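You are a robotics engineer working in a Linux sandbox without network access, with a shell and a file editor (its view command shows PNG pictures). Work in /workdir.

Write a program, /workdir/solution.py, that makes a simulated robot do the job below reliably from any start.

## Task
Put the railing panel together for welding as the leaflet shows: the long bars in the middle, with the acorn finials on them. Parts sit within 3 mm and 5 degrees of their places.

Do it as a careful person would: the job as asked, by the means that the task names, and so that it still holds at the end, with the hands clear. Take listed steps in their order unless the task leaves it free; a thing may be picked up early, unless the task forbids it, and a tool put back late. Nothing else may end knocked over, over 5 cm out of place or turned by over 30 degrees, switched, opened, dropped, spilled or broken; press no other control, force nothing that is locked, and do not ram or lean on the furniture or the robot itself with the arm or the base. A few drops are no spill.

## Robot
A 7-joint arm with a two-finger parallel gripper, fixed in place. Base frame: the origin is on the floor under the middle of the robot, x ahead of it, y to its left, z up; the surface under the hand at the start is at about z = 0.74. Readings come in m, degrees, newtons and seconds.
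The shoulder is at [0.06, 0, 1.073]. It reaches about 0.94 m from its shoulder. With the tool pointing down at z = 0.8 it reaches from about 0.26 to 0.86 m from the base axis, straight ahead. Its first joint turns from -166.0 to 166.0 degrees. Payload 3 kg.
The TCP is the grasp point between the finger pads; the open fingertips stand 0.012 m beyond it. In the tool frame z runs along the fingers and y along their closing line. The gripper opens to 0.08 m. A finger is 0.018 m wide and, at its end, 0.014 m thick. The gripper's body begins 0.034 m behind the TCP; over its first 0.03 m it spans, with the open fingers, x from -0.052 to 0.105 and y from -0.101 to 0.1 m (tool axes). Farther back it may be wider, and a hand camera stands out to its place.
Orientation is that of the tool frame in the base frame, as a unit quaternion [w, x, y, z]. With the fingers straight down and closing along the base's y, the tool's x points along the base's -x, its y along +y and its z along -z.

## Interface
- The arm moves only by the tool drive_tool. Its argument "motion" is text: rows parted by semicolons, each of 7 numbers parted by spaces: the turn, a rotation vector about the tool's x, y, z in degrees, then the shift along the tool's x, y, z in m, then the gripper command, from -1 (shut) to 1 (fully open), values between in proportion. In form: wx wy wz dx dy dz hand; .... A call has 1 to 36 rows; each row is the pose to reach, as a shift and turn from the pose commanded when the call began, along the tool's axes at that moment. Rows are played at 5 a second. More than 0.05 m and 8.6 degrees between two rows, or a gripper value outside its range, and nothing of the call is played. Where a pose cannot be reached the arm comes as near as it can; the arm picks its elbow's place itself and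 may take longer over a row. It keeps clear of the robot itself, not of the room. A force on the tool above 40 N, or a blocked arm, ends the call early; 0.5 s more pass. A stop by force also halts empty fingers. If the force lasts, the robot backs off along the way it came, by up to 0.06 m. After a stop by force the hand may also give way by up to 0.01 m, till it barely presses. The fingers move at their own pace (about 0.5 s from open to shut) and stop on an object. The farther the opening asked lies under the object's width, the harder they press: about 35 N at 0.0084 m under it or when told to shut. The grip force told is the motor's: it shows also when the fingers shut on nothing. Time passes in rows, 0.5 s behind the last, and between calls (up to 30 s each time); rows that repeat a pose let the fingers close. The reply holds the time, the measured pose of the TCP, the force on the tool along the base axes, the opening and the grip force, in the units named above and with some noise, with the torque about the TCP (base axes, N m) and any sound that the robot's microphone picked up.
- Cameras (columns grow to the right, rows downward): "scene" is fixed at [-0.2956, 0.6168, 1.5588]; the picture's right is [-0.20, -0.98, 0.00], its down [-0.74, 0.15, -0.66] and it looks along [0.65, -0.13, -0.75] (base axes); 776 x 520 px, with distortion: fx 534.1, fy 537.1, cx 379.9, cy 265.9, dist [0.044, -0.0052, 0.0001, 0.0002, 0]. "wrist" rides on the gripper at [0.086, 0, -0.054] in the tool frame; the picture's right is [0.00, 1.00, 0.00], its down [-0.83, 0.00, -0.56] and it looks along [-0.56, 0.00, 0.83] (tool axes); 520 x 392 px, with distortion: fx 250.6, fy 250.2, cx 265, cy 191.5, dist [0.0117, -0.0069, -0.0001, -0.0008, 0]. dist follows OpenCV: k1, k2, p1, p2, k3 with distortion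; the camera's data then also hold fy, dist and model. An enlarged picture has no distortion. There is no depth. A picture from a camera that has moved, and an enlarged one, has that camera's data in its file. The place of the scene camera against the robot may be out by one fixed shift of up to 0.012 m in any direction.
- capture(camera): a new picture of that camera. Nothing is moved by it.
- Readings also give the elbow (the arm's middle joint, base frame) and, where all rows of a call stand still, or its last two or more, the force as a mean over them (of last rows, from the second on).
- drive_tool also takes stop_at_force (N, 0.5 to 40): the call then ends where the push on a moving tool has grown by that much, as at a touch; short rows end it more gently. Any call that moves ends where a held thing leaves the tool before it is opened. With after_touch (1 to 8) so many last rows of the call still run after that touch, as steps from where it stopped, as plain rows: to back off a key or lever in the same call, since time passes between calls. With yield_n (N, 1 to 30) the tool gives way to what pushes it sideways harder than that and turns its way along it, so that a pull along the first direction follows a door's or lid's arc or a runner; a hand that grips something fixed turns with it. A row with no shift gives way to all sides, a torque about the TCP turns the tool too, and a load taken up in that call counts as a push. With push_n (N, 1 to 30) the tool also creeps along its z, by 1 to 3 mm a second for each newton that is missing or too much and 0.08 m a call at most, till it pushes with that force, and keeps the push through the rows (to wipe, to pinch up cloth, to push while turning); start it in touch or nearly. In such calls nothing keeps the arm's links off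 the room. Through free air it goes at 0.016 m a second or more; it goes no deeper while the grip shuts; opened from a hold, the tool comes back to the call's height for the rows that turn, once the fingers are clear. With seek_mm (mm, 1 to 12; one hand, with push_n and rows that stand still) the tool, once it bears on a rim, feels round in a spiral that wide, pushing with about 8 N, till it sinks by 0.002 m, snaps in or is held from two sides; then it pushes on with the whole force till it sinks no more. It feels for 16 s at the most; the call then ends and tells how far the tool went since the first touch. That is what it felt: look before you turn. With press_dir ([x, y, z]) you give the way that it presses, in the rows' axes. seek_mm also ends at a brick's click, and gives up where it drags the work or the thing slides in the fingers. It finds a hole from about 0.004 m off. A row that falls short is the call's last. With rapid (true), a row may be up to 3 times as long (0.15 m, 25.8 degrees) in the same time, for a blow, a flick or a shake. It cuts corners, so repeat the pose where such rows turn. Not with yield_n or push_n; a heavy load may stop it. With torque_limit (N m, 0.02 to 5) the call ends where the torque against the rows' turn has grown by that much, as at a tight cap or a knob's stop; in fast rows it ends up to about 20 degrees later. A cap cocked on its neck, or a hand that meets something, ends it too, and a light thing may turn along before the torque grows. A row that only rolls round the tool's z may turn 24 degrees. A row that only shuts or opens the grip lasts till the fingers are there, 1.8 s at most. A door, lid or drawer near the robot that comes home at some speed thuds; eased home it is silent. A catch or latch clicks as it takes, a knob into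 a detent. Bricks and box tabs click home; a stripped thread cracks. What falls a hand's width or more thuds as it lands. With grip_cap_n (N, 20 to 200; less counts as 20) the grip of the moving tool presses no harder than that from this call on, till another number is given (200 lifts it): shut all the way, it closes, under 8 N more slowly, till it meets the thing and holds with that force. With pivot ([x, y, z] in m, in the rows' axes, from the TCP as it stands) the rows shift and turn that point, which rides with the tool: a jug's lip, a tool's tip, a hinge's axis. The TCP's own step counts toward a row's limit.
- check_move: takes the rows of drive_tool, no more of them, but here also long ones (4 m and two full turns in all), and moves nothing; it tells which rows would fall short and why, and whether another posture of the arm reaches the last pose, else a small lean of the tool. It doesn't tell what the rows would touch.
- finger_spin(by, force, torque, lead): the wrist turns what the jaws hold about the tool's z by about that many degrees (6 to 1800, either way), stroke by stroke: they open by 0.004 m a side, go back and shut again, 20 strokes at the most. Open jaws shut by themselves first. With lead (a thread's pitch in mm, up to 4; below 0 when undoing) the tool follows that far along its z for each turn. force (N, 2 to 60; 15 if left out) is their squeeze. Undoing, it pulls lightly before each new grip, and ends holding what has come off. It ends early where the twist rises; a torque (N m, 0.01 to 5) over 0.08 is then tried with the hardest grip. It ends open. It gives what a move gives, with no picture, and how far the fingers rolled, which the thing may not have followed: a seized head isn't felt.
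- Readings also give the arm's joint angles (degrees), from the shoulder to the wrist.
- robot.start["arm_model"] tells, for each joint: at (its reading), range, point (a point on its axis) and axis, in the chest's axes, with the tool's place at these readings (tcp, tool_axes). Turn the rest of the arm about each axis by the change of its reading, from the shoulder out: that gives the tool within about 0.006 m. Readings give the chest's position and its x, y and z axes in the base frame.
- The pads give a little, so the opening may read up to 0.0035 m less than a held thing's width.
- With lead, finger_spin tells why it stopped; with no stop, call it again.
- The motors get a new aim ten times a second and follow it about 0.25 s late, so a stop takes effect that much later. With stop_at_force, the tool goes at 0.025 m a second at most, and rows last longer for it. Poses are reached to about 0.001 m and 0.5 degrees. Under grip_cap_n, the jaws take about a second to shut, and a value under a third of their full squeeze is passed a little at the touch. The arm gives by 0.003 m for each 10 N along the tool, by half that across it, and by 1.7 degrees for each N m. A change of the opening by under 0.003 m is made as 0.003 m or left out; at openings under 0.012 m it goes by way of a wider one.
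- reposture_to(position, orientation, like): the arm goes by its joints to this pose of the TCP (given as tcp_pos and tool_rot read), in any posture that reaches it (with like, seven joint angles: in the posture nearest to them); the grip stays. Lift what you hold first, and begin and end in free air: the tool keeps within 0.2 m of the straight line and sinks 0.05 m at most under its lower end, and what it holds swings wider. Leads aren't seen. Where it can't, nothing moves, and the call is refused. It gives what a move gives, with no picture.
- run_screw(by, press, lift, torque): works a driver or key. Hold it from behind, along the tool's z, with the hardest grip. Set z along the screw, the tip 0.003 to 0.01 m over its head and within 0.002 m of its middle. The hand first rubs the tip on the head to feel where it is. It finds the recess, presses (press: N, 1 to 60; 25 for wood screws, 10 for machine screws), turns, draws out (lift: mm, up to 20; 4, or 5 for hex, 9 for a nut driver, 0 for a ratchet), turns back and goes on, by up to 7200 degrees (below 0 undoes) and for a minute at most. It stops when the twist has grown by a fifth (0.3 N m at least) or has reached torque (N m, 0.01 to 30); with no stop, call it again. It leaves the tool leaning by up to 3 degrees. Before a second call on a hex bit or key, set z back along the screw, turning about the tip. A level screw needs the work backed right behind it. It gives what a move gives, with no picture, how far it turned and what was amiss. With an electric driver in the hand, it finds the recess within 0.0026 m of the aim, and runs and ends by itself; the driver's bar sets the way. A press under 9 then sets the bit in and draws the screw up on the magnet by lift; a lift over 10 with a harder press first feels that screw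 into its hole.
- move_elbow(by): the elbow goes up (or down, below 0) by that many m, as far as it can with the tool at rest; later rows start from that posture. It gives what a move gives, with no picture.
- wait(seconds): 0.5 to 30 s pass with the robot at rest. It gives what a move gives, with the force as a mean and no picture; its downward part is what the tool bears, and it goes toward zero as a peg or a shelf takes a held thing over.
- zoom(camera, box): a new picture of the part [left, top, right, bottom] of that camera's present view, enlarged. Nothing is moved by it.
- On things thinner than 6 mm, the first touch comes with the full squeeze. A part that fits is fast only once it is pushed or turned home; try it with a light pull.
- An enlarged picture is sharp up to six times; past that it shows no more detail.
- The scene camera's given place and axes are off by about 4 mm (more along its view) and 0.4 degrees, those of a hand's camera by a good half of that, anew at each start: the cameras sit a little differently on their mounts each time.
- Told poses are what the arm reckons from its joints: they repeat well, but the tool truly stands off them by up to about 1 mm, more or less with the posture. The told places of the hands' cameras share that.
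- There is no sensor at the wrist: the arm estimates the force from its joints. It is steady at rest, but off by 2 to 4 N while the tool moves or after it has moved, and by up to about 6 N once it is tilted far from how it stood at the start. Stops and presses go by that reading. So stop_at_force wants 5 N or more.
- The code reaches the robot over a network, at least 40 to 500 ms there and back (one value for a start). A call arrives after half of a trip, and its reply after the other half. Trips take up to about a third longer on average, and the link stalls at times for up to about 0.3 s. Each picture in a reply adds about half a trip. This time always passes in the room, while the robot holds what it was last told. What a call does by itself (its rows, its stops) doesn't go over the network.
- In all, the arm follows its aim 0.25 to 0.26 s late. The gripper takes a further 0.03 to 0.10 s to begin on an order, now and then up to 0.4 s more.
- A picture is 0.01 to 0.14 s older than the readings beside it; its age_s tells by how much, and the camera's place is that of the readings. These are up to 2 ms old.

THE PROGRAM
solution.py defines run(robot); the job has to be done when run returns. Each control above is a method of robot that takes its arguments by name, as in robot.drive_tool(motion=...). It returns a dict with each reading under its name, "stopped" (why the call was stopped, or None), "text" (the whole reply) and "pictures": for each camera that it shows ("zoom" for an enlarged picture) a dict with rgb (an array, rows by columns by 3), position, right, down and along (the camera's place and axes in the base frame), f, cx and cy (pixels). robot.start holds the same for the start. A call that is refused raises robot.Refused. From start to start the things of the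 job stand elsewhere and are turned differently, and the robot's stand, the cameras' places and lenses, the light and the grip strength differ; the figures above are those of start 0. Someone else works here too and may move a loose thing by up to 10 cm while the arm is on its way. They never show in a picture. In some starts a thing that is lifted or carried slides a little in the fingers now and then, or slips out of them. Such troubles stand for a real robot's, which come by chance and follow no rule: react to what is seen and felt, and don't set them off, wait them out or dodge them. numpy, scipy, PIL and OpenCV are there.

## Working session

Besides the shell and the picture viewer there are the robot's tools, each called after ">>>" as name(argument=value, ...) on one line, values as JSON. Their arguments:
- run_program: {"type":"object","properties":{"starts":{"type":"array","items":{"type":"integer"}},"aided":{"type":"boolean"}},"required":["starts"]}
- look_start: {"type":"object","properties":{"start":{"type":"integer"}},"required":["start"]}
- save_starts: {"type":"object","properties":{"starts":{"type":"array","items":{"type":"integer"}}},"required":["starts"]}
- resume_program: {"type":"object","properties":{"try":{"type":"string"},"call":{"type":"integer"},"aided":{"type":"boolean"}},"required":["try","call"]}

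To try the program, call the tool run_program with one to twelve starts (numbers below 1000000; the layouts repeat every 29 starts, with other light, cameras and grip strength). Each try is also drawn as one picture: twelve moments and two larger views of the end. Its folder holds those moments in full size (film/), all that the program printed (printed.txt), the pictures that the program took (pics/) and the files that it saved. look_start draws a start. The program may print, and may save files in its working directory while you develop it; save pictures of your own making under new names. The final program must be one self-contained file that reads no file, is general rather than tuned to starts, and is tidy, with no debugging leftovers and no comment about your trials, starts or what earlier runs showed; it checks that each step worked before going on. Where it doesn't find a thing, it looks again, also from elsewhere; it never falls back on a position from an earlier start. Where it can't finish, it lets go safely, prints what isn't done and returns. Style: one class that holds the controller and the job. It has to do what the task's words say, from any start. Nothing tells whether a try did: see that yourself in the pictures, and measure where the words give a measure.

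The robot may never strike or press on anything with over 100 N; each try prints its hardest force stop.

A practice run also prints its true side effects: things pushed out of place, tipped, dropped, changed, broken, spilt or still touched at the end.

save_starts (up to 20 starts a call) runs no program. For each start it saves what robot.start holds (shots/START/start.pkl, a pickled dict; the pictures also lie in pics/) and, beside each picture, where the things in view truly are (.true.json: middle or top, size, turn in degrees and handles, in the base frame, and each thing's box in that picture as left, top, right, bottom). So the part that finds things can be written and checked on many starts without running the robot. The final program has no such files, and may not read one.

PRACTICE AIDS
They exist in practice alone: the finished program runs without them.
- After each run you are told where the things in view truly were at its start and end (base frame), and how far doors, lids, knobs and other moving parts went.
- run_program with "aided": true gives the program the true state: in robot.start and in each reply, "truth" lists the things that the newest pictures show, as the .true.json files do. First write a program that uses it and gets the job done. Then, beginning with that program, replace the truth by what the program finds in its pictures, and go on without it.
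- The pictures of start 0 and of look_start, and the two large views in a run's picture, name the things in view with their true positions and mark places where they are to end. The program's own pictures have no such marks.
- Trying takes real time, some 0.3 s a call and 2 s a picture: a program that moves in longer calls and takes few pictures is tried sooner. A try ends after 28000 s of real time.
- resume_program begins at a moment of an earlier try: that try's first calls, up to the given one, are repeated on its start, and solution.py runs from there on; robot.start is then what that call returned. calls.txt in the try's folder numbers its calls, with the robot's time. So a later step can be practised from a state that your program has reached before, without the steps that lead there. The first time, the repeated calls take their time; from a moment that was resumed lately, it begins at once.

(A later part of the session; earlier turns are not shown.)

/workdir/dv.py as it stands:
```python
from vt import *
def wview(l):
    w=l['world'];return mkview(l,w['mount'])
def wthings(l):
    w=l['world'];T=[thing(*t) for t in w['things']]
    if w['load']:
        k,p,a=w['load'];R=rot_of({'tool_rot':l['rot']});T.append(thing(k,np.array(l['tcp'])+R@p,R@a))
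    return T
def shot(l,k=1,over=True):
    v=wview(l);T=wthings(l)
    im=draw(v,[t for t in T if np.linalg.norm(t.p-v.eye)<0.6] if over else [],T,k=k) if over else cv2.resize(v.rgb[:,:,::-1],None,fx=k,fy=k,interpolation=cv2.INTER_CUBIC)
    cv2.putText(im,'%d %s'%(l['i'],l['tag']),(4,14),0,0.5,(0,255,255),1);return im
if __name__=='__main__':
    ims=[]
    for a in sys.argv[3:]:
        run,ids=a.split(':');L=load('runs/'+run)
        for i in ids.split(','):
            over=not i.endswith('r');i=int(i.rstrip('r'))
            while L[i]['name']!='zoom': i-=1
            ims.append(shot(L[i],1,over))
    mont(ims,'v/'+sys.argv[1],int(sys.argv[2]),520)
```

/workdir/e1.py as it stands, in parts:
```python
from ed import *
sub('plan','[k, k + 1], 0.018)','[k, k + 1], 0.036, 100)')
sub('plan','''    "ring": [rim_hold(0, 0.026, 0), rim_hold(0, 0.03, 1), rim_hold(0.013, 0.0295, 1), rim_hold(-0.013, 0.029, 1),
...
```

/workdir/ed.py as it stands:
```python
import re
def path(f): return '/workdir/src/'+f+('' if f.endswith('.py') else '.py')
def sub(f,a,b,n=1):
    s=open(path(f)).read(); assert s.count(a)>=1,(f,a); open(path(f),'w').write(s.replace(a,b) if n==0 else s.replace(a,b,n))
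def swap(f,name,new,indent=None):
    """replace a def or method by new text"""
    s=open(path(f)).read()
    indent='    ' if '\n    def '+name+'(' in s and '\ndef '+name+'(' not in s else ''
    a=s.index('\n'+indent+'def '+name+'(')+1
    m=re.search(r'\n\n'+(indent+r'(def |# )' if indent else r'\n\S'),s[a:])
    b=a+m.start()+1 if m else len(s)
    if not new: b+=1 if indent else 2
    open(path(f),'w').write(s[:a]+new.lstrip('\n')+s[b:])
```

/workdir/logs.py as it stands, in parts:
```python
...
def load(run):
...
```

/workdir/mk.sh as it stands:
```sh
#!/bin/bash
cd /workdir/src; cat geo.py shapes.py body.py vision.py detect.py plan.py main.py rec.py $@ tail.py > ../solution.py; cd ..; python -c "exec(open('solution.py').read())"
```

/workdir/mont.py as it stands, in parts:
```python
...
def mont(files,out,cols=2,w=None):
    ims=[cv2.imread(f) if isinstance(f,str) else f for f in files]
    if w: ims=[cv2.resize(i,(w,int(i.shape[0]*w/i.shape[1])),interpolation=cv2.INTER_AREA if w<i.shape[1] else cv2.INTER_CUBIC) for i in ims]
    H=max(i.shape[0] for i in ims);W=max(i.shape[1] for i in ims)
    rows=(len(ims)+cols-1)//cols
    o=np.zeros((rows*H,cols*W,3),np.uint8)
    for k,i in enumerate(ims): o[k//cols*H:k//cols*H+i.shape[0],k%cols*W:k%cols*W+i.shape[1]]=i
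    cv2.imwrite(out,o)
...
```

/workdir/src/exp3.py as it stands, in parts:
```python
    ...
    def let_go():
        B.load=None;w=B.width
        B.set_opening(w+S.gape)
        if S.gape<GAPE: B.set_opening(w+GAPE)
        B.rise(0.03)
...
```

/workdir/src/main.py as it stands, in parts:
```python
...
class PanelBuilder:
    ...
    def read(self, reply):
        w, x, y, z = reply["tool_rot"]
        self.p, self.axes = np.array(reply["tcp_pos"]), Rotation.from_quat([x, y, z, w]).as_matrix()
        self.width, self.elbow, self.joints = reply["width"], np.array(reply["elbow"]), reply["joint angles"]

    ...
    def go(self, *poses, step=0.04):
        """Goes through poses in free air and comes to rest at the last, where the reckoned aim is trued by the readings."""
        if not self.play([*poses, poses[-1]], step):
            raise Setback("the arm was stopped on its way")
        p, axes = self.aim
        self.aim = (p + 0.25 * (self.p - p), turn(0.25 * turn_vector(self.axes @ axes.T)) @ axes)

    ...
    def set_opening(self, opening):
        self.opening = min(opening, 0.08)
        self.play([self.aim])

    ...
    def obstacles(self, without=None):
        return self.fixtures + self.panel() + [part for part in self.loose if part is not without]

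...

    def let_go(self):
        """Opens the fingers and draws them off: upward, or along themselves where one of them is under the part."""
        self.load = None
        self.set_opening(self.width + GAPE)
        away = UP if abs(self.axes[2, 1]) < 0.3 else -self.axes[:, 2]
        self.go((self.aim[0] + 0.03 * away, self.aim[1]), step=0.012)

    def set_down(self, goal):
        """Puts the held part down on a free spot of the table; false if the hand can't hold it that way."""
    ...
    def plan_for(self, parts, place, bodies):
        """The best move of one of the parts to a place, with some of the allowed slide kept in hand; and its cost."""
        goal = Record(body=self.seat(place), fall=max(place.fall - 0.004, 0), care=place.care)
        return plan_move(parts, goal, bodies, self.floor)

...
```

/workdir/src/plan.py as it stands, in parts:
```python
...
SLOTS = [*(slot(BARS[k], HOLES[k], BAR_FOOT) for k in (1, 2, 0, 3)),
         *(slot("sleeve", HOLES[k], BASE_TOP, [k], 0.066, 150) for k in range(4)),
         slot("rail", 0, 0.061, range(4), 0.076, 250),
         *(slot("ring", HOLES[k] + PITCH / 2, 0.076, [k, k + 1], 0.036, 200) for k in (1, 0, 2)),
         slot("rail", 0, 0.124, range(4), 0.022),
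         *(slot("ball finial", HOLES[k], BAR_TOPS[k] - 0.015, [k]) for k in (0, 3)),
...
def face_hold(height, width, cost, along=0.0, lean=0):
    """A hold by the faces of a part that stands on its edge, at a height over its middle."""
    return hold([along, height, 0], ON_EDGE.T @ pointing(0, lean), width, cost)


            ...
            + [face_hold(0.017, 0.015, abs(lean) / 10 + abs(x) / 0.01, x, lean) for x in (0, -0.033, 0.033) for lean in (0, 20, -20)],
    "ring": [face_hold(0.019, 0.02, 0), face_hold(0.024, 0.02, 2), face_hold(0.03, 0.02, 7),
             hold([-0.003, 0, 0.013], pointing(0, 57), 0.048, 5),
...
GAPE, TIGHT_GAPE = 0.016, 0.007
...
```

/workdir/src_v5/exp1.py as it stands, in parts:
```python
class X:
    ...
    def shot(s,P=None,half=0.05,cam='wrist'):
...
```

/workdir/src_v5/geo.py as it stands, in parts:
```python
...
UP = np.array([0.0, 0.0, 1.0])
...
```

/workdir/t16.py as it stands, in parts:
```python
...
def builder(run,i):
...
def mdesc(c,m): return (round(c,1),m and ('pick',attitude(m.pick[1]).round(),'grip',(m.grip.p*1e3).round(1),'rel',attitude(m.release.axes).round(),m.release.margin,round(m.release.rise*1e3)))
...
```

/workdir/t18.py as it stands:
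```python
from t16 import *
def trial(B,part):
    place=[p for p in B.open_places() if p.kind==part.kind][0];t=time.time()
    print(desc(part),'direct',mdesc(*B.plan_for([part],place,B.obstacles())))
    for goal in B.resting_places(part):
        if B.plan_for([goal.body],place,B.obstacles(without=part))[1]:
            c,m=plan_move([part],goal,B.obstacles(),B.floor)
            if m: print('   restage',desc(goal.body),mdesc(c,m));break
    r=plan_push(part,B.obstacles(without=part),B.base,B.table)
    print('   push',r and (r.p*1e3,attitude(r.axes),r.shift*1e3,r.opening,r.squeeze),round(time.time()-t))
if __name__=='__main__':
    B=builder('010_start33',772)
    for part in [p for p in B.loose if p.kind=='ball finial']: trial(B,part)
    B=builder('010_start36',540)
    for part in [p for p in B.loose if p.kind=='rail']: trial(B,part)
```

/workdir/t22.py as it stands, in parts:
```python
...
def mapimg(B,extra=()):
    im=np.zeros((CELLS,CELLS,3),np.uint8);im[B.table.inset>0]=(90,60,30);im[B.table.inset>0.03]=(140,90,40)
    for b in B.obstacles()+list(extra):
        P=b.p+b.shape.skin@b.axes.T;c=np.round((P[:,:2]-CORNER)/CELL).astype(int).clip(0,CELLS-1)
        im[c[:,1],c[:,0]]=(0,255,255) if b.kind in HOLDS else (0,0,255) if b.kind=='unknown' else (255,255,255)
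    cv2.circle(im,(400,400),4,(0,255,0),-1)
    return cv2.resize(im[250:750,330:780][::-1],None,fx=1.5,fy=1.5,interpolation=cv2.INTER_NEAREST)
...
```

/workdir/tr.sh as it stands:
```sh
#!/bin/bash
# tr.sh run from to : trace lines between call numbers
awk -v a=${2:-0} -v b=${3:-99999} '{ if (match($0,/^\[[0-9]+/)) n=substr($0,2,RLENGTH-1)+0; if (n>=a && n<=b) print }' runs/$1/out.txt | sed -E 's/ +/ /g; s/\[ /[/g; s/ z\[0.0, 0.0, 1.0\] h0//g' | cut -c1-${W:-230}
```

>>> run_program(starts=[96,99])

```text
start 96: the program ran to its end; ended at 1125 s after 580 calls; force stops 0; side effects: none; picture: runs/018_start96/film.png
truly, at the start (base frame, m): railing base middle [0.496, -0.129, 0.758], turned -160.0 degrees; short round bar middle [0.485, 0.255, 0.82], turned -90.0 degrees; spacer sleeve middle [0.634, 0.192, 0.752], turned 179.0 degrees; ball finial middle [0.55, 0.296, 0.763], turned -62.0 degrees; long round bar middle [0.635, 0.255, 0.834], turned -90.0 degrees; spacer sleeve middle [0.55, 0.141, 0.752], turned -29.0 degrees; acorn finial middle [0.692, 0.113, 0.764], turned -15.0 degrees; long round bar middle [0.535, 0.255, 0.834], turned -90.0 degrees; spacer sleeve middle [0.387, 0.09, 0.752], turned 147.0 degrees; acorn finial middle [0.563, 0.065, 0.764], turned -110.0 degrees; short round bar middle [0.585, 0.255, 0.82], turned -90.0 degrees; spacer sleeve middle [0.419, 0.157, 0.752], turned 116.0 degrees; ball finial middle [0.748, 0.163, 0.763], turned 30.0 degrees; drilled rail middle [0.597, -0.319, 0.747], turned 180.0 degrees; drilled rail middle [0.456, -0.412, 0.747], turned 2.0 degrees; tube ring middle [0.665, -0.637, 0.764], turned 53.0 degrees
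truly, at the end (base frame, m): railing base middle [0.496, -0.129, 0.758], turned -160.0 degrees; short round bar middle [0.464, -0.14, 0.825], turned -115.0 degrees; spacer sleeve middle [0.463, -0.14, 0.813], turned -146.0 degrees; ball finial middle [0.55, 0.296, 0.763], turned -62.0 degrees; long round bar middle [0.635, 0.255, 0.834], turned -90.0 degrees; spacer sleeve middle [0.526, -0.117, 0.813], turned 21.0 degrees; acorn finial middle [0.692, 0.113, 0.764], turned -15.0 degrees; long round bar middle [0.535, 0.255, 0.834], turned -90.0 degrees; spacer sleeve middle [0.464, -0.14, 0.788], turned 93.0 degrees; acorn finial middle [0.563, 0.065, 0.764], turned -110.0 degrees; short round bar middle [0.526, -0.118, 0.824], turned -83.0 degrees; spacer sleeve middle [0.526, -0.117, 0.788], turned 153.0 degrees; ball finial middle [0.748, 0.163, 0.763], turned 30.0 degrees; drilled rail middle [0.495, -0.129, 0.833], turned -160.0 degrees; drilled rail middle [0.456, -0.412, 0.747], turned 2.0 degrees; tube ring middle [0.665, -0.637, 0.764], turned 53.0 degrees
The (19, 16) 0.1/0.0 -0.6/0.1 0.7/0.2 -1.2/0.3 lost
The (19, 1.3) 0.2/0.5 -0.5/0.1 -1.6/0.4 0.0/0.0
The (19, 3) -0.8/0.1 -0.8/0.1 -0.3/0.2 lost

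start 99: the program ran to its end; ended at 1238 s after 704 calls; force stops 0; side effects: none; picture: runs/018_start99/film.png
truly, at the start (base frame, m): railing base middle [0.405, 0.382, 0.758], turned -54.0 degrees; short round bar middle [0.127, 0.559, 0.82], turned -45.0 degrees; spacer sleeve middle [0.243, 0.362, 0.752], turned 63.0 degrees; ball finial middle [0.292, 0.546, 0.763], turned -29.0 degrees; long round bar middle [0.233, 0.665, 0.834], turned -45.0 degrees; spacer sleeve middle [0.315, 0.756, 0.752], turned 92.0 degrees; acorn finial middle [0.38, 0.632, 0.764], turned -151.0 degrees; long round bar middle [0.163, 0.594, 0.834], turned -45.0 degrees; spacer sleeve middle [0.294, 0.274, 0.752], turned -139.0 degrees; acorn finial middle [0.453, 0.645, 0.764], turned 52.0 degrees; short round bar middle [0.198, 0.629, 0.82], turned -45.0 degrees; spacer sleeve middle [0.284, 0.331, 0.752], turned 109.0 degrees; ball finial middle [0.472, 0.531, 0.763], turned 35.0 degrees; drilled rail middle [0.761, 0.261, 0.747], turned -47.0 degrees; drilled rail middle [0.657, 0.129, 0.747], turned -130.0 degrees; tube ring middle [0.516, 0.164, 0.764], turned -108.0 degrees
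truly, at the end (base frame, m): railing base middle [0.405, 0.382, 0.758], turned -54.0 degrees; short round bar middle [0.424, 0.356, 0.824], turned -100.0 degrees; spacer sleeve middle [0.424, 0.355, 0.788], turned -35.0 degrees; ball finial middle [0.292, 0.546, 0.763], turned -29.0 degrees; long round bar middle [0.233, 0.665, 0.834], turned -45.0 degrees; spacer sleeve middle [0.386, 0.409, 0.813], turned 99.0 degrees; acorn finial middle [0.38, 0.632, 0.764], turned -151.0 degrees; long round bar middle [0.163, 0.594, 0.834], turned -45.0 degrees; spacer sleeve middle [0.424, 0.356, 0.813], turned -161.0 degrees; acorn finial middle [0.453, 0.645, 0.764], turned 52.0 degrees; short round bar middle [0.385, 0.409, 0.824], turned -38.0 degrees; spacer sleeve middle [0.385, 0.409, 0.788], turned 10.0 degrees; ball finial middle [0.472, 0.531, 0.763], turned 35.0 degrees; drilled rail middle [0.405, 0.381, 0.833], turned -53.0 degrees; drilled rail middle [0.657, 0.129, 0.747], turned -130.0 degrees; tube ring middle [0.44, 0.422, 0.75], turned -20.0 degrees
The (19, 16) -1.2/0.2 -2.3/0.8 -3.8/2.4 -0.3/0.0 3.3/2.2 -2.2/0.3 -3.0/3.6 2.0/2.9
The (19, 1.3) -1.9/1.6 1.5/0.0 0.1/0.2 -0.5/0.3 -0.5/0.3 1.6/1.7 1.1/1.4 -0.8/0.9
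The (19, 3) lost 1.8/0.2 2.2/2.2 2.3/1.5 lost 1.4/1.8 1.0/0.3 -0.6/0.1
```

```bash
cd /workdir && for s in 96 99; do grep -B5 "misfit ring inf" runs/018_start$s/out.txt | sed -E 's/ +/ /g' | cut -c1-130 | grep -v "base\|gripped"; grep thuds runs/018_start$s/out.txt; grep setback runs/018_start$s/out.txt; done
```

```text
[551 1072s] load [ 0.8 -0.1 0.3] [ 0.8 0.1 -0. ] True 0.87
[551 1072s] release [200.1 -0.1 -0.8] 0.012 0.0275
[553 1077s] feel True [-0.1 0.3 -0.1] [0.2, -1.4, 1.4]
[560 1089s] misfit ring inf [0.12, 0.13] [-0.1 -8. -0. ] [-0. 0. -0.7]
--
[572 1109s] load [ 0.5 -0.1 0.1] [ 0. 0.1 -0. ] True 0.93
[572 1109s] release [200.1 -0.1 -0. ] 0.012 0.0275
[574 1114s] feel True [0.1 0.1 0.4] [-0.7, -1.4, 0.6]
[580 1124s] misfit ring inf [0.17, 0.14] [-0.1 0.6 -0.1] [ 0. -0. -0.8]
[580 1124s] thuds [(554, 'insert'), (575, 'insert')]
[163 338s] setback the sleeve does not hold still in the fingers
[239 510s] setback the sleeve slipped out of the fingers
[284 549s] load [-1.3 -0. 0.4] [-0.7 -0.2 0. ] True 0.9
[284 549s] release [-53.5 0.2 0.7] 0.012 0.0275
[286 554s] feel True [ 0.2 -0.4 -0.3] [-0.2, 1.0, 0.2]
[293 565s] misfit ring inf [0.12, 0.16] [-1.4 -8.2 0.6] [ 0. 0. -2.]
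--
[519 932s] load [ 0.8 -0.4 -0.4] [-0.4 -0.1 0. ] True 0.9
[519 932s] release [-53.5 0.1 0.4] 0.012 0.0275
[521 937s] feel True [ 0.3 0. -0.2] [-0.6, -0.4, 0.5]
[528 949s] misfit ring inf [0.13, 0.16] [-1.2 -8. 0.7] [-0. 0. -1.2]
[704 1237s] thuds [(287, 'insert'), (522, 'insert')]
[179 358s] setback the sleeve is not where it was
```

```bash
cd /workdir && cat > e6.py <<'E'
from ed import *
sub('plan','[k, k + 1], 0.036, 200)','[k, k + 1], 0.018)')
sub('plan','face_hold(0.019, 0.02, 0), face_hold(0.024, 0.02, 2), face_hold(0.03, 0.02, 7),','*(face_hold(height, 0.02, cost + 50 * abs(x), x) for height, cost in ((0.021, 0), (0.0265, 4), (0.03, 7)) for x in (0, -0.013, 0.013)),')
swap('main','let_go','''    def let_go(self):
        """Eases the fingers so that they guide the part as it sinks, then opens them and draws them off."""
        self.load, width = None, self.width
        self.set_opening(width + 0.0013)
        self.set_opening(width + GAPE)
        away = UP if abs(self.axes[2, 1]) < 0.3 else -self.axes[:, 2]
        self.go((self.aim[0] + 0.03 * away, self.aim[1]), step=0.012)
''')
E
python e6.py; cat > t45.py <<'E'
from t16 import *
for st in (88,91,94,96,98,99):
    run='016_start%d'%st;L=load('runs/'+run)
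    i=int(re.search(r'\[(\d+) \d+s\] ===== ring',open('runs/'+run+'/out.txt').read()).group(1)) if (re:=__import__('re')) else 0
    B=builder(run,i)
    for place in SLOTS[9:12]:
        parts=[p for p in B.loose if p.kind=='ring'];c,m=B.plan_for(parts,place,B.obstacles());print(st,mdesc(c,m))
        B.placed.append(place);B.loose=[p for p in B.loose if not m or p is not m.part]
E
python t45.py | sed 's/array//g; s/np.float64//; s/  */ /g'
```

```text
88 ((14.4), ('pick', ([238., -0., -0.]), 'grip', ([-13. , 26.5, 0. ]), 'rel', ([ 0., -10., -0.]), 0.0015, 13))
88 ((7.9), ('pick', ([239., -0., -0.]), 'grip', ([13., 21., 0.]), 'rel', ([ 0., 15., -0.]), 0.003, 6))
88 ((6.9), ('pick', ([-52., -5., 0.]), 'grip', ([13., 21., 0.]), 'rel', ([180., 15., 0.]), 0.003, 6))
91 ((14.5), ('pick', ([216., -0., -0.]), 'grip', ([-13. , 26.5, 0. ]), 'rel', ([-53., -10., 0.]), 0.0015, 13))
91 ((7.4), ('pick', ([-70., -5., 0.]), 'grip', ([13., 21., 0.]), 'rel', ([127., 15., -0.]), 0.003, 6))
91 ((7.6), ('pick', ([-64., -15., 0.]), 'grip', ([13., 21., 0.]), 'rel', ([-53., 15., 0.]), 0.003, 6))
94 ((15.9), ('pick', ([120., -0., -0.]), 'grip', ([-13. , 26.5, 0. ]), 'rel', ([224., -10., 0.]), 0.0015, 13))
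94 ((17.9), ('pick', ([-41., 20., 0.]), 'grip', ([ 0., 30., 0.]), 'rel', ([224., -5., 0.]), 0.003, 14))
94 ((8.8), ('pick', ([122., -20., -0.]), 'grip', ([13., 21., 0.]), 'rel', ([224., 15., 0.]), 0.003, 6))
96 ((15.8), ('pick', ([156., -0., -0.]), 'grip', ([-13. , 26.5, 0. ]), 'rel', ([200., -10., 0.]), 0.0015, 13))
96 ((16.0), ('pick', ([187., 10., -0.]), 'grip', ([ 0. , 26.5, 0. ]), 'rel', ([200., -10., 0.]), 0.0015, 13))
96 (inf, None)
98 ((14.5), ('pick', ([187., -0., -0.]), 'grip', ([-13. , 26.5, 0. ]), 'rel', ([-90., -10., 0.]), 0.0015, 13))
98 ((6.9), ('pick', ([119., 5., -0.]), 'grip', ([13., 21., 0.]), 'rel', ([90., 15., -0.]), 0.003, 6))
98 ((7.8), ('pick', ([111., 15., -0.]), 'grip', ([13., 21., 0.]), 'rel', ([-90., 15., 0.]), 0.003, 6))
99 ((14.8), ('pick', ([-82., 0., 0.]), 'grip', ([-13. , 26.5, 0. ]), 'rel', ([-54., -10., 0.]), 0.0015, 13))
99 ((7.9), ('pick', ([252., 10., -0.]), 'grip', ([13., 21., 0.]), 'rel', ([126., 15., -0.]), 0.003, 6))
99 ((8.0), ('pick', ([263., 20., 0.]), 'grip', ([13., 21., 0.]), 'rel', ([-54., 15., 0.]), 0.003, 6))
```

```bash
cd /workdir && ./mk.sh; cat > sm.sh <<'E'
#!/bin/bash
# sm.sh run : short summary
for d in runs/$1_start*; do echo "$d $(grep -h 'thuds' $d/out.txt | cut -d' ' -f3-) rings: $(grep 'misfit ring' $d/out.txt | sed -E 's/ +/ /g; s/\[ /[/g' | awk '{printf "%s(%s) ",$5,$9}') max other: $(grep 'misfit' $d/out.txt | grep -v ring | sed -E 's/.*misfit [a-z ]+ ([0-9.inf]+) \[.*/\1/' | sort -g | tail -2 | xargs)"; done
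E
chmod +x sm.sh
```

```text
(no output)
```

>>> run_program(starts=[25,26,27,28,89,92,95,100])

```text
start 25: the program ran to its end; ended at 1113 s after 556 calls; force stops 0; side effects: none; picture: runs/019_start25/film.png
truly, at the start (base frame, m): railing base middle [0.481, 0.36, 0.758], turned 35.0 degrees; short round bar middle [0.198, 0.629, 0.82], turned -45.0 degrees; spacer sleeve middle [0.41, 0.534, 0.752], turned -54.0 degrees; ball finial middle [0.32, 0.808, 0.763], turned -119.0 degrees; long round bar middle [0.304, 0.735, 0.834], turned -45.0 degrees; spacer sleeve middle [0.21, 0.53, 0.752], turned 29.0 degrees; acorn finial middle [0.393, 0.687, 0.764], turned -74.0 degrees; long round bar middle [0.233, 0.665, 0.834], turned -45.0 degrees; spacer sleeve middle [0.376, 0.461, 0.752], turned -65.0 degrees; acorn finial middle [0.492, 0.551, 0.764], turned 138.0 degrees; short round bar middle [0.269, 0.7, 0.82], turned -45.0 degrees; spacer sleeve middle [0.283, 0.496, 0.752], turned -148.0 degrees; ball finial middle [0.387, 0.762, 0.763], turned -93.0 degrees; drilled rail middle [0.637, 0.215, 0.747], turned 44.0 degrees; drilled rail middle [0.823, -0.018, 0.747], turned -174.0 degrees; tube ring middle [0.634, 0.096, 0.764], turned 153.0 degrees
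truly, at the end (base frame, m): railing base middle [0.481, 0.36, 0.758], turned 35.0 degrees; short round bar middle [0.4, 0.303, 0.824], turned -55.0 degrees; spacer sleeve middle [0.4, 0.303, 0.788], turned -36.0 degrees; ball finial middle [0.561, 0.418, 0.909], turned -9.0 degrees; long round bar middle [0.508, 0.379, 0.838], turned -42.0 degrees; spacer sleeve middle [0.561, 0.417, 0.788], turned 168.0 degrees; acorn finial middle [0.508, 0.379, 0.938], turned -71.0 degrees; long round bar middle [0.454, 0.341, 0.838], turned -40.0 degrees; spacer sleeve middle [0.454, 0.341, 0.788], turned 0.0 degrees; acorn finial middle [0.454, 0.341, 0.938], turned 144.0 degrees; short round bar middle [0.562, 0.417, 0.824], turned -54.0 degrees; spacer sleeve middle [0.508, 0.379, 0.788], turned 0.0 degrees; ball finial middle [0.4, 0.303, 0.909], turned 32.0 degrees; drilled rail middle [0.481, 0.361, 0.872], turned 35.0 degrees; drilled rail middle [0.48, 0.36, 0.808], turned -145.0 degrees; tube ring middle [0.482, 0.36, 0.84], turned 37.0 degrees
Setback: the sleeve slipped out of the fingers.
Setback: the ring slipped out of the fingers.
Setback: the rail slipped out of the fingers.

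start 26: the program ran to its end; ended at 1285 s after 572 calls; force stops 0; side effects: none; picture: runs/019_start26/film.png
truly, at the start (base frame, m): railing base middle [0.498, 0.425, 0.758], turned -129.0 degrees; short round bar middle [0.163, 0.594, 0.82], turned -45.0 degrees; spacer sleeve middle [0.429, 0.637, 0.752], turned 146.0 degrees; ball finial middle [0.355, 0.582, 0.763], turned 171.0 degrees; long round bar middle [0.269, 0.7, 0.834], turned -45.0 degrees; spacer sleeve middle [0.381, 0.265, 0.752], turned 166.0 degrees; acorn finial middle [0.292, 0.451, 0.764], turned -86.0 degrees; long round bar middle [0.198, 0.629, 0.834], turned -45.0 degrees; spacer sleeve middle [0.148, 0.451, 0.752], turned -138.0 degrees; acorn finial middle [0.365, 0.675, 0.764], turned -159.0 degrees; short round bar middle [0.233, 0.665, 0.82], turned -45.0 degrees; spacer sleeve middle [0.215, 0.49, 0.752], turned 167.0 degrees; ball finial middle [0.377, 0.488, 0.763], turned 118.0 degrees; drilled rail middle [0.868, 0.137, 0.747], turned 102.0 degrees; drilled rail middle [0.669, 0.261, 0.747], turned 24.0 degrees; tube ring middle [0.624, 0.046, 0.764], turned 25.0 degrees
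truly, at the end (base frame, m): railing base middle [0.498, 0.425, 0.758], turned -129.0 degrees
Setback: the sleeve does not hold still in the fingers.
Setback: the sleeve is not where it was.
Setback: the hand cannot get at the rail.
Setback: the hand cannot get at the rail.
Setback: the hand cannot get at the rail.
Setback: the hand cannot get at the rail.
Setback: the hand cannot get at the rail.
Setback: the hand cannot get at the rail.
Setback: the hand cannot get at the rail.
Setback: the hand cannot get at the rail.
Not done: rail, ball finial, ball finial, acorn finial, acorn finial

start 27: the program ran to its end; ended at 863 s after 472 calls; force stops 0; side effects: none; picture: runs/019_start27/film.png
truly, at the start (base frame, m): railing base middle [0.484, -0.152, 0.758], turned -85.0 degrees; short round bar middle [0.435, 0.255, 0.82], turned -90.0 degrees; spacer sleeve middle [0.345, 0.038, 0.752], turned 12.0 degrees; ball finial middle [0.732, 0.246, 0.763], turned 10.0 degrees; long round bar middle [0.585, 0.255, 0.834], turned -90.0 degrees; spacer sleeve middle [0.556, 0.036, 0.752], turned -119.0 degrees; acorn finial middle [0.683, 0.171, 0.764], turned -100.0 degrees; long round bar middle [0.485, 0.255, 0.834], turned -90.0 degrees; spacer sleeve middle [0.62, 0.341, 0.752], turned 150.0 degrees; acorn finial middle [0.57, 0.136, 0.764], turned 4.0 degrees; short round bar middle [0.535, 0.255, 0.82], turned -90.0 degrees; spacer sleeve middle [0.316, 0.146, 0.752], turned 55.0 degrees; ball finial middle [0.622, -0.102, 0.763], turned 28.0 degrees; drilled rail middle [0.462, -0.34, 0.747], turned 175.0 degrees; drilled rail middle [0.443, -0.422, 0.747], turned -3.0 degrees; tube ring middle [0.343, -0.092, 0.764],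 turned 116.0 degrees
truly, at the end (base frame, m): railing base middle [0.484, -0.152, 0.758], turned -85.0 degrees; short round bar middle [0.475, -0.053, 0.824], turned -130.0 degrees; spacer sleeve middle [0.481, -0.119, 0.788], turned -43.0 degrees; ball finial middle [0.492, -0.25, 0.909], turned -30.0 degrees; long round bar middle [0.481, -0.119, 0.838], turned -130.0 degrees; spacer sleeve middle [0.474, -0.053, 0.788], turned -174.0 degrees; acorn finial middle [0.487, -0.186, 0.938], turned -95.0 degrees; long round bar middle [0.486, -0.185, 0.839], turned -144.0 degrees; spacer sleeve middle [0.486, -0.184, 0.788], turned 65.0 degrees; acorn finial middle [0.481, -0.118, 0.938], turned 8.0 degrees; short round bar middle [0.492, -0.25, 0.824], turned -130.0 degrees; spacer sleeve middle [0.492, -0.25, 0.788], turned 0.0 degrees; ball finial middle [0.475, -0.053, 0.909], turned 63.0 degrees; drilled rail middle [0.484, -0.152, 0.872], turned -85.0 degrees; drilled rail middle [0.483, -0.151, 0.808], turned -85.0 degrees; tube ring middle [0.479, -0.085, 0.84], turned -85.0 degrees

start 28: the program ran to its end; ended at 1021 s after 497 calls; force stops 0; side effects: none; picture: runs/019_start28/film.png
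truly, at the start (base frame, m): railing base middle [0.4, 0.293, 0.758], turned 120.0 degrees; short round bar middle [0.163, 0.523, 0.82], turned -45.0 degrees; spacer sleeve middle [0.195, 0.307, 0.752], turned 149.0 degrees; ball finial middle [0.595, 0.35, 0.763], turned -5.0 degrees; long round bar middle [0.269, 0.629, 0.834], turned -45.0 degrees; spacer sleeve middle [0.326, 0.174, 0.752], turned -93.0 degrees; acorn finial middle [0.556, 0.393, 0.764], turned -50.0 degrees; long round bar middle [0.198, 0.559, 0.834], turned -45.0 degrees; spacer sleeve middle [0.421, 0.678, 0.752], turned 102.0 degrees; acorn finial middle [0.329, 0.596, 0.764], turned 65.0 degrees; short round bar middle [0.233, 0.594, 0.82], turned -45.0 degrees; spacer sleeve middle [0.027, 0.528, 0.752], turned -170.0 degrees; ball finial middle [0.61, 0.431, 0.763], turned 35.0 degrees; drilled rail middle [0.633, 0.204, 0.747], turned -149.0 degrees; drilled rail middle [0.723, 0.105, 0.747], turned 41.0 degrees; tube ring middle [0.882, 0.087, 0.764], turned -56.0 degrees
truly, at the end (base frame, m): railing base middle [0.4, 0.293, 0.758], turned 120.0 degrees; short round bar middle [0.45, 0.208, 0.824], turned -60.0 degrees; spacer sleeve middle [0.416, 0.265, 0.788], turned 99.0 degrees; ball finial middle [0.45, 0.208, 0.909], turned -5.0 degrees; long round bar middle [0.384, 0.322, 0.838], turned -44.0 degrees; spacer sleeve middle [0.384, 0.322, 0.788], turned 163.0 degrees; acorn finial middle [0.417, 0.265, 0.938], turned -50.0 degrees; long round bar middle [0.417, 0.265, 0.838], turned -46.0 degrees; spacer sleeve middle [0.35, 0.379, 0.788], turned -3.0 degrees; acorn finial middle [0.384, 0.322, 0.938], turned 51.0 degrees; short round bar middle [0.35, 0.379, 0.824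], turned -59.0 degrees; spacer sleeve middle [0.45, 0.208, 0.788], turned 126.0 degrees; ball finial middle [0.35, 0.379, 0.909], turned 50.0 degrees; drilled rail middle [0.4, 0.293, 0.808], turned -59.0 degrees; drilled rail middle [0.4, 0.293, 0.872], turned 120.0 degrees; tube ring middle [0.366, 0.351, 0.84], turned 120.0 degrees

start 89: the program ran to its end; ended at 1563 s after 782 calls; force stops 0; side effects: none; picture: runs/019_start89/film.png
truly, at the start (base frame, m): railing base middle [0.589, 0.244, 0.758], turned 63.0 degrees; short round bar middle [0.198, 0.488, 0.82], turned -45.0 degrees; spacer sleeve middle [0.381, 0.255, 0.752], turned 3.0 degrees; ball finial middle [0.502, 0.533, 0.763], turned -77.0 degrees; long round bar middle [0.304, 0.594, 0.834], turned -45.0 degrees; spacer sleeve middle [0.411, 0.637, 0.752], turned -20.0 degrees; acorn finial middle [0.369, 0.566, 0.764], turned -51.0 degrees; long round bar middle [0.233, 0.523, 0.834], turned -45.0 degrees; spacer sleeve middle [0.302, 0.476, 0.752], turned -166.0 degrees; acorn finial middle [0.558, 0.631, 0.764], turned 142.0 degrees; short round bar middle [0.269, 0.559, 0.82], turned -45.0 degrees; spacer sleeve middle [0.457, 0.03, 0.752], turned 69.0 degrees; ball finial middle [0.444, 0.421, 0.763], turned -138.0 degrees; drilled rail middle [0.658, 0.118, 0.747], turned 44.0 degrees; drilled rail middle [0.665, 0.035, 0.747], turned 48.0 degrees; tube ring middle [0.811, -0.14, 0.764], turned 137.0 degrees
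truly, at the end (base frame, m): railing base middle [0.485, 0.304, 0.758], turned 31.0 degrees; short round bar middle [0.4, 0.253, 0.824], turned -153.0 degrees; spacer sleeve middle [0.4, 0.252, 0.788], turned -96.0 degrees; ball finial middle [0.401, 0.253, 0.909], turned -76.0 degrees; long round bar middle [0.513, 0.321, 0.839], turned -70.0 degrees; spacer sleeve middle [0.513, 0.322, 0.788], turned -30.0 degrees; acorn finial middle [0.456, 0.287, 0.938], turned -56.0 degrees; long round bar middle [0.456, 0.287, 0.838], turned -93.0 degrees; spacer sleeve middle [0.57, 0.354, 0.788], turned -66.0 degrees; acorn finial middle [0.515, 0.322, 0.938], turned -82.0 degrees; short round bar middle [0.57, 0.354, 0.824], turned 64.0 degrees; spacer sleeve middle [0.456, 0.287, 0.788], turned 55.0 degrees; ball finial middle [0.569, 0.354, 0.909], turned -93.0 degrees; drilled rail middle [0.485, 0.304, 0.872], turned 31.0 degrees; drilled rail middle [0.485, 0.305, 0.808], turned 31.0 degrees; tube ring middle [0.484, 0.306, 0.84], turned 30.0 degrees
Setback: the short bar slipped out of the fingers.
Setback: the short bar slipped out of the fingers.
Setback: no short bar is to be seen.
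Setback: no short bar is to be seen.
Setback: no short bar is to be seen.
Setback: the rail slipped out of the fingers.

start 92: the program ran to its end; ended at 915 s after 473 calls; force stops 0; side effects: none; picture: runs/019_start92/film.png
truly, at the start (base frame, m): railing base middle [0.276, 0.426, 0.758], turned 135.0 degrees; short round bar middle [0.057, 0.629, 0.82], turned -45.0 degrees; spacer sleeve middle [0.109, 0.529, 0.752], turned 31.0 degrees; ball finial middle [0.358, 0.672, 0.763], turned -132.0 degrees; long round bar middle [0.163, 0.735, 0.834], turned -45.0 degrees; spacer sleeve middle [0.387, 0.626, 0.752], turned -149.0 degrees; acorn finial middle [0.486, 0.57, 0.764], turned 174.0 degrees; long round bar middle [0.092, 0.665, 0.834], turned -45.0 degrees; spacer sleeve middle [0.366, 0.543, 0.752], turned 89.0 degrees; acorn finial middle [0.291, 0.585, 0.764], turned 91.0 degrees; short round bar middle [0.127, 0.7, 0.82], turned -45.0 degrees; spacer sleeve middle [0.263, 0.738, 0.752], turned 4.0 degrees; ball finial middle [0.48, 0.493, 0.763], turned 169.0 degrees; drilled rail middle [0.538, 0.338, 0.747], turned -142.0 degrees; drilled rail middle [0.561, 0.198, 0.747], turned -155.0 degrees; tube ring middle [0.221, 0.331, 0.764], turned -2.0 degrees
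truly, at the end (base frame, m): railing base middle [0.276, 0.426, 0.758], turned 135.0 degrees; short round bar middle [0.347, 0.356, 0.824], turned -34.0 degrees; spacer sleeve middle [0.346, 0.356, 0.788], turned -34.0 degrees; ball finial middle [0.207, 0.496, 0.909], turned -132.0 degrees; long round bar middle [0.253, 0.45, 0.838], turned -46.0 degrees; spacer sleeve middle [0.206, 0.496, 0.788], turned -28.0 degrees; acorn finial middle [0.3, 0.403, 0.938], turned 174.0 degrees; long round bar middle [0.3, 0.403, 0.838], turned -44.0 degrees; spacer sleeve middle [0.3, 0.403, 0.788], turned 135.0 degrees; acorn finial middle [0.253, 0.45, 0.938], turned 106.0 degrees; short round bar middle [0.206, 0.496, 0.824], turned -44.0 degrees; spacer sleeve middle [0.253, 0.45, 0.788], turned 73.0 degrees; ball finial middle [0.347, 0.357, 0.909], turned 139.0 degrees; drilled rail middle [0.276, 0.426, 0.808], turned -45.0 degrees; drilled rail middle [0.276, 0.427, 0.872], turned -45.0 degrees; tube ring middle [0.229, 0.472, 0.84], turned -45.0 degrees

start 95: the program ran to its end; ended at 995 s after 560 calls; force stops 0; side effects: none; picture: runs/019_start95/film.png
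truly, at the start (base frame, m): railing base middle [0.623, 0.328, 0.758], turned 54.0 degrees; short round bar middle [0.269, 0.559, 0.82], turned -45.0 degrees; spacer sleeve middle [0.381, 0.344, 0.752], turned -137.0 degrees; ball finial middle [0.561, 0.467, 0.763], turned -86.0 degrees; long round bar middle [0.375, 0.665, 0.834], turned -45.0 degrees; spacer sleeve middle [0.316, 0.718, 0.752], turned 74.0 degrees; acorn finial middle [0.438, 0.415, 0.764], turned -137.0 degrees; long round bar middle [0.304, 0.594, 0.834], turned -45.0 degrees; spacer sleeve middle [0.395, 0.482, 0.752], turned -147.0 degrees; acorn finial middle [0.585, 0.541, 0.764], turned 67.0 degrees; short round bar middle [0.339, 0.629, 0.82], turned -45.0 degrees; spacer sleeve middle [0.439, 0.309, 0.752], turned -103.0 degrees; ball finial middle [0.462, 0.721, 0.763], turned -99.0 degrees; drilled rail middle [0.738, 0.234, 0.747], turned 44.0 degrees; drilled rail middle [0.783, 0.091, 0.747], turned 54.0 degrees; tube ring middle [0.826, -0.1, 0.764], turned -172.0 degrees
truly, at the end (base frame, m): railing base middle [0.623, 0.328, 0.758], turned 54.0 degrees; short round bar middle [0.566, 0.248, 0.824], turned -36.0 degrees; spacer sleeve middle [0.681, 0.409, 0.788], turned 54.0 degrees; ball finial middle [0.566, 0.248, 0.909], turned -91.0 degrees; long round bar middle [0.643, 0.355, 0.838], turned -49.0 degrees; spacer sleeve middle [0.644, 0.356, 0.788], turned 14.0 degrees; acorn finial middle [0.643, 0.356, 0.938], turned -127.0 degrees; long round bar middle [0.604, 0.302, 0.838], turned -51.0 degrees; spacer sleeve middle [0.566, 0.248, 0.788], turned 132.0 degrees; acorn finial middle [0.603, 0.302, 0.938], turned 61.0 degrees; short round bar middle [0.681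, 0.409, 0.824], turned -34.0 degrees; spacer sleeve middle [0.604, 0.302, 0.788], turned 160.0 degrees; ball finial middle [0.681, 0.408, 0.909], turned -89.0 degrees; drilled rail middle [0.624, 0.329, 0.808], turned 54.0 degrees; drilled rail middle [0.624, 0.328, 0.872], turned 54.0 degrees; tube ring middle [0.585, 0.274, 0.84], turned -126.0 degrees
Setback: the short bar slipped out of the fingers.
Setback: the sleeve is not where it was.

start 100: the program ran to its end; ended at 983 s after 534 calls; force stops 0; side effects: none; picture: runs/019_start100/film.png
truly, at the start (base frame, m): railing base middle [0.284, -0.351, 0.758], turned 49.0 degrees; short round bar middle [0.559, -0.057, 0.82], turned -135.0 degrees; spacer sleeve middle [0.409, -0.132, 0.752], turned 84.0 degrees; ball finial middle [0.622, -0.351, 0.763], turned 138.0 degrees; long round bar middle [0.665, -0.163, 0.834], turned -135.0 degrees; spacer sleeve middle [0.313, -0.138, 0.752], turned -146.0 degrees; acorn finial middle [0.741, -0.114, 0.764], turned -18.0 degrees; long round bar middle [0.594, -0.092, 0.834], turned -135.0 degrees; spacer sleeve middle [0.14, -0.283, 0.752], turned -63.0 degrees; acorn finial middle [0.575, -0.185, 0.764], turned 146.0 degrees; short round bar middle [0.629, -0.127, 0.82], turned -135.0 degrees; spacer sleeve middle [0.588, -0.001, 0.752], turned -4.0 degrees; ball finial middle [0.503, -0.232, 0.763], turned 111.0 degrees; drilled rail middle [0.42, -0.477, 0.747], turned -108.0 degrees; drilled rail middle [0.114, -0.565, 0.747], turned -44.0 degrees; tube ring middle [0.155, -0.738, 0.764], turned 178.0 degrees
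truly, at the end (base frame, m): railing base middle [0.284, -0.351, 0.758], turned 49.0 degrees; short round bar middle [0.219, -0.426, 0.824], turned -161.0 degrees; spacer sleeve middle [0.219, -0.426, 0.788], turned 43.0 degrees; ball finial middle [0.219, -0.426, 0.909], turned 143.0 degrees; long round bar middle [0.262, -0.376, 0.838], turned -130.0 degrees; spacer sleeve middle [0.348, -0.276, 0.788], turned -169.0 degrees; acorn finial middle [0.262, -0.377, 0.938], turned -14.0 degrees; long round bar middle [0.305, -0.326, 0.839], turned -131.0 degrees; spacer sleeve middle [0.306, -0.325, 0.788], turned 17.0 degrees; acorn finial middle [0.305, -0.327, 0.938], turned 105.0 degrees; short round bar middle [0.348, -0.276, 0.824], turned -162.0 degrees; spacer sleeve middle [0.263, -0.376, 0.788], turned -74.0 degrees; ball finial middle [0.349, -0.276, 0.909], turned 115.0 degrees; drilled rail middle [0.285, -0.351, 0.808], turned -131.0 degrees; drilled rail middle [0.283, -0.352, 0.872], turned 49.0 degrees; tube ring middle [0.242, -0.401, 0.84], turned 49.0 degrees
Setback: the rail is not where it was.
```

```bash
cd /workdir && ./sm.sh 019; W=170 ./tr.sh 019_start89 0 480 | grep "survey\|Setback\|=====\|STOP\|lying\|push\|feel False\|set down" | head -50
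```

```text
runs/019_start100 thuds [] rings: 0.24(0.2) 0.52(-0.4) 0.28(-0.6)  max other: 0.66 0.78
runs/019_start25 thuds [(174, 'line_up')] rings: 0.64(-1.2) 0.37(0.1) 0.35(0.2)  max other: 0.39 0.4
runs/019_start26 thuds [] rings: 0.37(0.2) 0.17(0.) 2.57(-7.7) 0.27(0.2)  max other: 0.37 0.43
runs/019_start27 thuds [] rings: 0.26(-0.6) 0.38(-0.4) 0.54(-0.6)  max other: 0.62 0.68
runs/019_start28 thuds [] rings: 0.68(-1.) 0.36(-0.5) 0.46(-0.)  max other: 0.53 0.61
runs/019_start89 thuds [] rings: 0.36(-0.8) 0.29(-0.8) 0.51(-1.4)  max other: inf inf
runs/019_start92 thuds [] rings: 0.67(-0.2) 0.44(0.) 0.23(0.7)  max other: 0.48 0.5
runs/019_start95 thuds [] rings: 0.71(-1.9) 0.41(-0.7) 0.19(0.1)  max other: 0.48 0.52
[35 82s] lying rail rail [665.9 34.9 747.3] z[0.0, 0.0, 1.0] h49 [0.86, 0.84, 0.84, 0.41, 0.5]
[39 90s] lying rail rail [659. 118.3 747.3] z[0.0, 0.0, 1.0] h44 [0.8, 0.81, 0.81, 0.32, 0.3]
[91 176s] survey cpu 37 missing {} ['leaflet', 'tray', 'rack'] base [590.3 244.5 740.1] z[0.0, 0.0, 1.0] h63
[91 176s] ===== long bar -0.033
[111 212s] ===== long bar 0.033
[131 242s] ===== short bar -0.099
[152 274s] ===== short bar 0.099
Setback: the short bar slipped out of the fingers.
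[182 336s] lying short bar short bar [592.3 386.2 772.4] z[-0.85, 0.41, -0.33] h-32 [0.32, 0.45, 0.57, 0.76, 0.76, 0.58, 0.59, 0.54, 0.53, 0.57, 0.57, 0.58, 0.57]
[182 336s] survey cpu 67 missing {} ['leaflet', 'tray', 'rack'] base [590.4 244.1 739.8] z[0.0, 0.0, 1.0] h63
[182 336s] ===== short bar 0.099
[190 364s] set down short bar [370.1 353.2 747.8] z[-0.75, 0.66, 0.0] h139
Setback: the short bar slipped out of the fingers.
[215 422s] lying short bar False [0.6, 0.46, 0.28, 0.54, 0.54, 0.53, 0.56, 0.6, 0.62, 0.54, 0.55, 0.36, 0.45]
[223 457s] survey cpu 100 missing {'short bar': 1} ['leaflet', 'tray', 'rack'] base [590.7 244.4 740.2] z[0.0, 0.0, 1.0] h63
[223 457s] ===== short bar 0.099
Setback: no short bar is to be seen.
[243 500s] lying short bar False [0.64]
[251 518s] survey cpu 112 missing {'short bar': 1} ['leaflet', 'tray', 'rack', [234.0, 900.0], [210.0, 876.0]] base [590.2 244.2 739.8] z[0.0, 0.0, 1.0] h63
[251 518s] ===== short bar 0.099
Setback: no short bar is to be seen.
[271 558s] lying short bar False [0.48]
[275 568s] survey cpu 122 missing {'short bar': 1} ['leaflet', 'tray', 'rack'] base [590.5 244.5 740. ] z[0.0, 0.0, 1.0] h63
[275 568s] ===== short bar 0.099
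Setback: no short bar is to be seen.
[297 615s] lying short bar False [0.74, 0.63, 0.64, 0.62, 0.59, 0.56, 0.54, 0.54, 0.52, 0.62, 0.58, 0.64, 0.58]
[301 634s] survey cpu 142 missing {} ['leaflet', 'tray', 'rack'] base [590.4 244.4 739.8] z[0.0, 0.0, 1.0] h63
[301 634s] ===== short bar 0.099
[322 664s] ===== sleeve -0.099
[348 715s] ===== sleeve -0.033
[374 763s] ===== sleeve 0.033
[400 811s] ===== sleeve 0.099
[425 859s] ===== rail 0.0
[425 859s] push rail [665.9 34.9 747.3] z[0.0, 0.0, 1.0] h49
[453 925s] lying rail rail [685.7 27.9 747.3] z[0.0, 0.0, 1.0] h49 [0.86, 0.86, 0.86, 0.37, 0.36]
[453 925s] survey cpu 172 missing {} ['leaflet', 'tray', 'rack'] base [590.3 244.5 739.7] z[0.0, 0.0, 1.0] h63
[475 962s] ===== ring 0.0
```

```bash
cd /workdir && W=170 ./tr.sh 019_start26 0 480 | grep "survey\|Setback\|=====\|STOP\|lying\|push\|plan\|set down" | tail -12; cat > t46.py <<'E'
from t22 import *
from t18 import trial
B=builder('019_start26',430)
for part in [p for p in B.loose if p.kind=='rail']: trial(B,part)
L=load('runs/019_start26')
ids=[i for i,l in enumerate(L) if l['tag']=='find_lying' and l['name']=='zoom']
mont([mapimg(B)[100:500,100:620],*(shot(L[i]) for i in ids[:4] if L[i]['tcp'][0]>.7)][:3],'v/a.png',3,520)
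E
python t46.py
```

```text
[378 783s] ===== ring 0.0
[400 828s] ===== ring -0.066
[422 876s] ===== ring 0.066
[462 960s] ===== rail 0.0
[462 960s] push rail [867.7 136.8 747.3] z[0.0, 0.0, 1.0] h102
[462 960s] plan None
Setback: the hand cannot get at the rail.
[476 996s] survey cpu 119 missing {} ['leaflet', 'tray', 'rack'] base [498. 424.8 739.7] z[0.0, 0.0, 1.0] h51
[476 996s] ===== rail 0.0
[476 996s] push rail [867.7 136.8 747.3] z[0.0, 0.0, 1.0] h102
[476 996s] plan None
Setback: the hand cannot get at the rail.
rail [867.7 136.8 747.3] z[0.0, 0.0, 1.0] h102 direct (inf, None)
   push None 6
```

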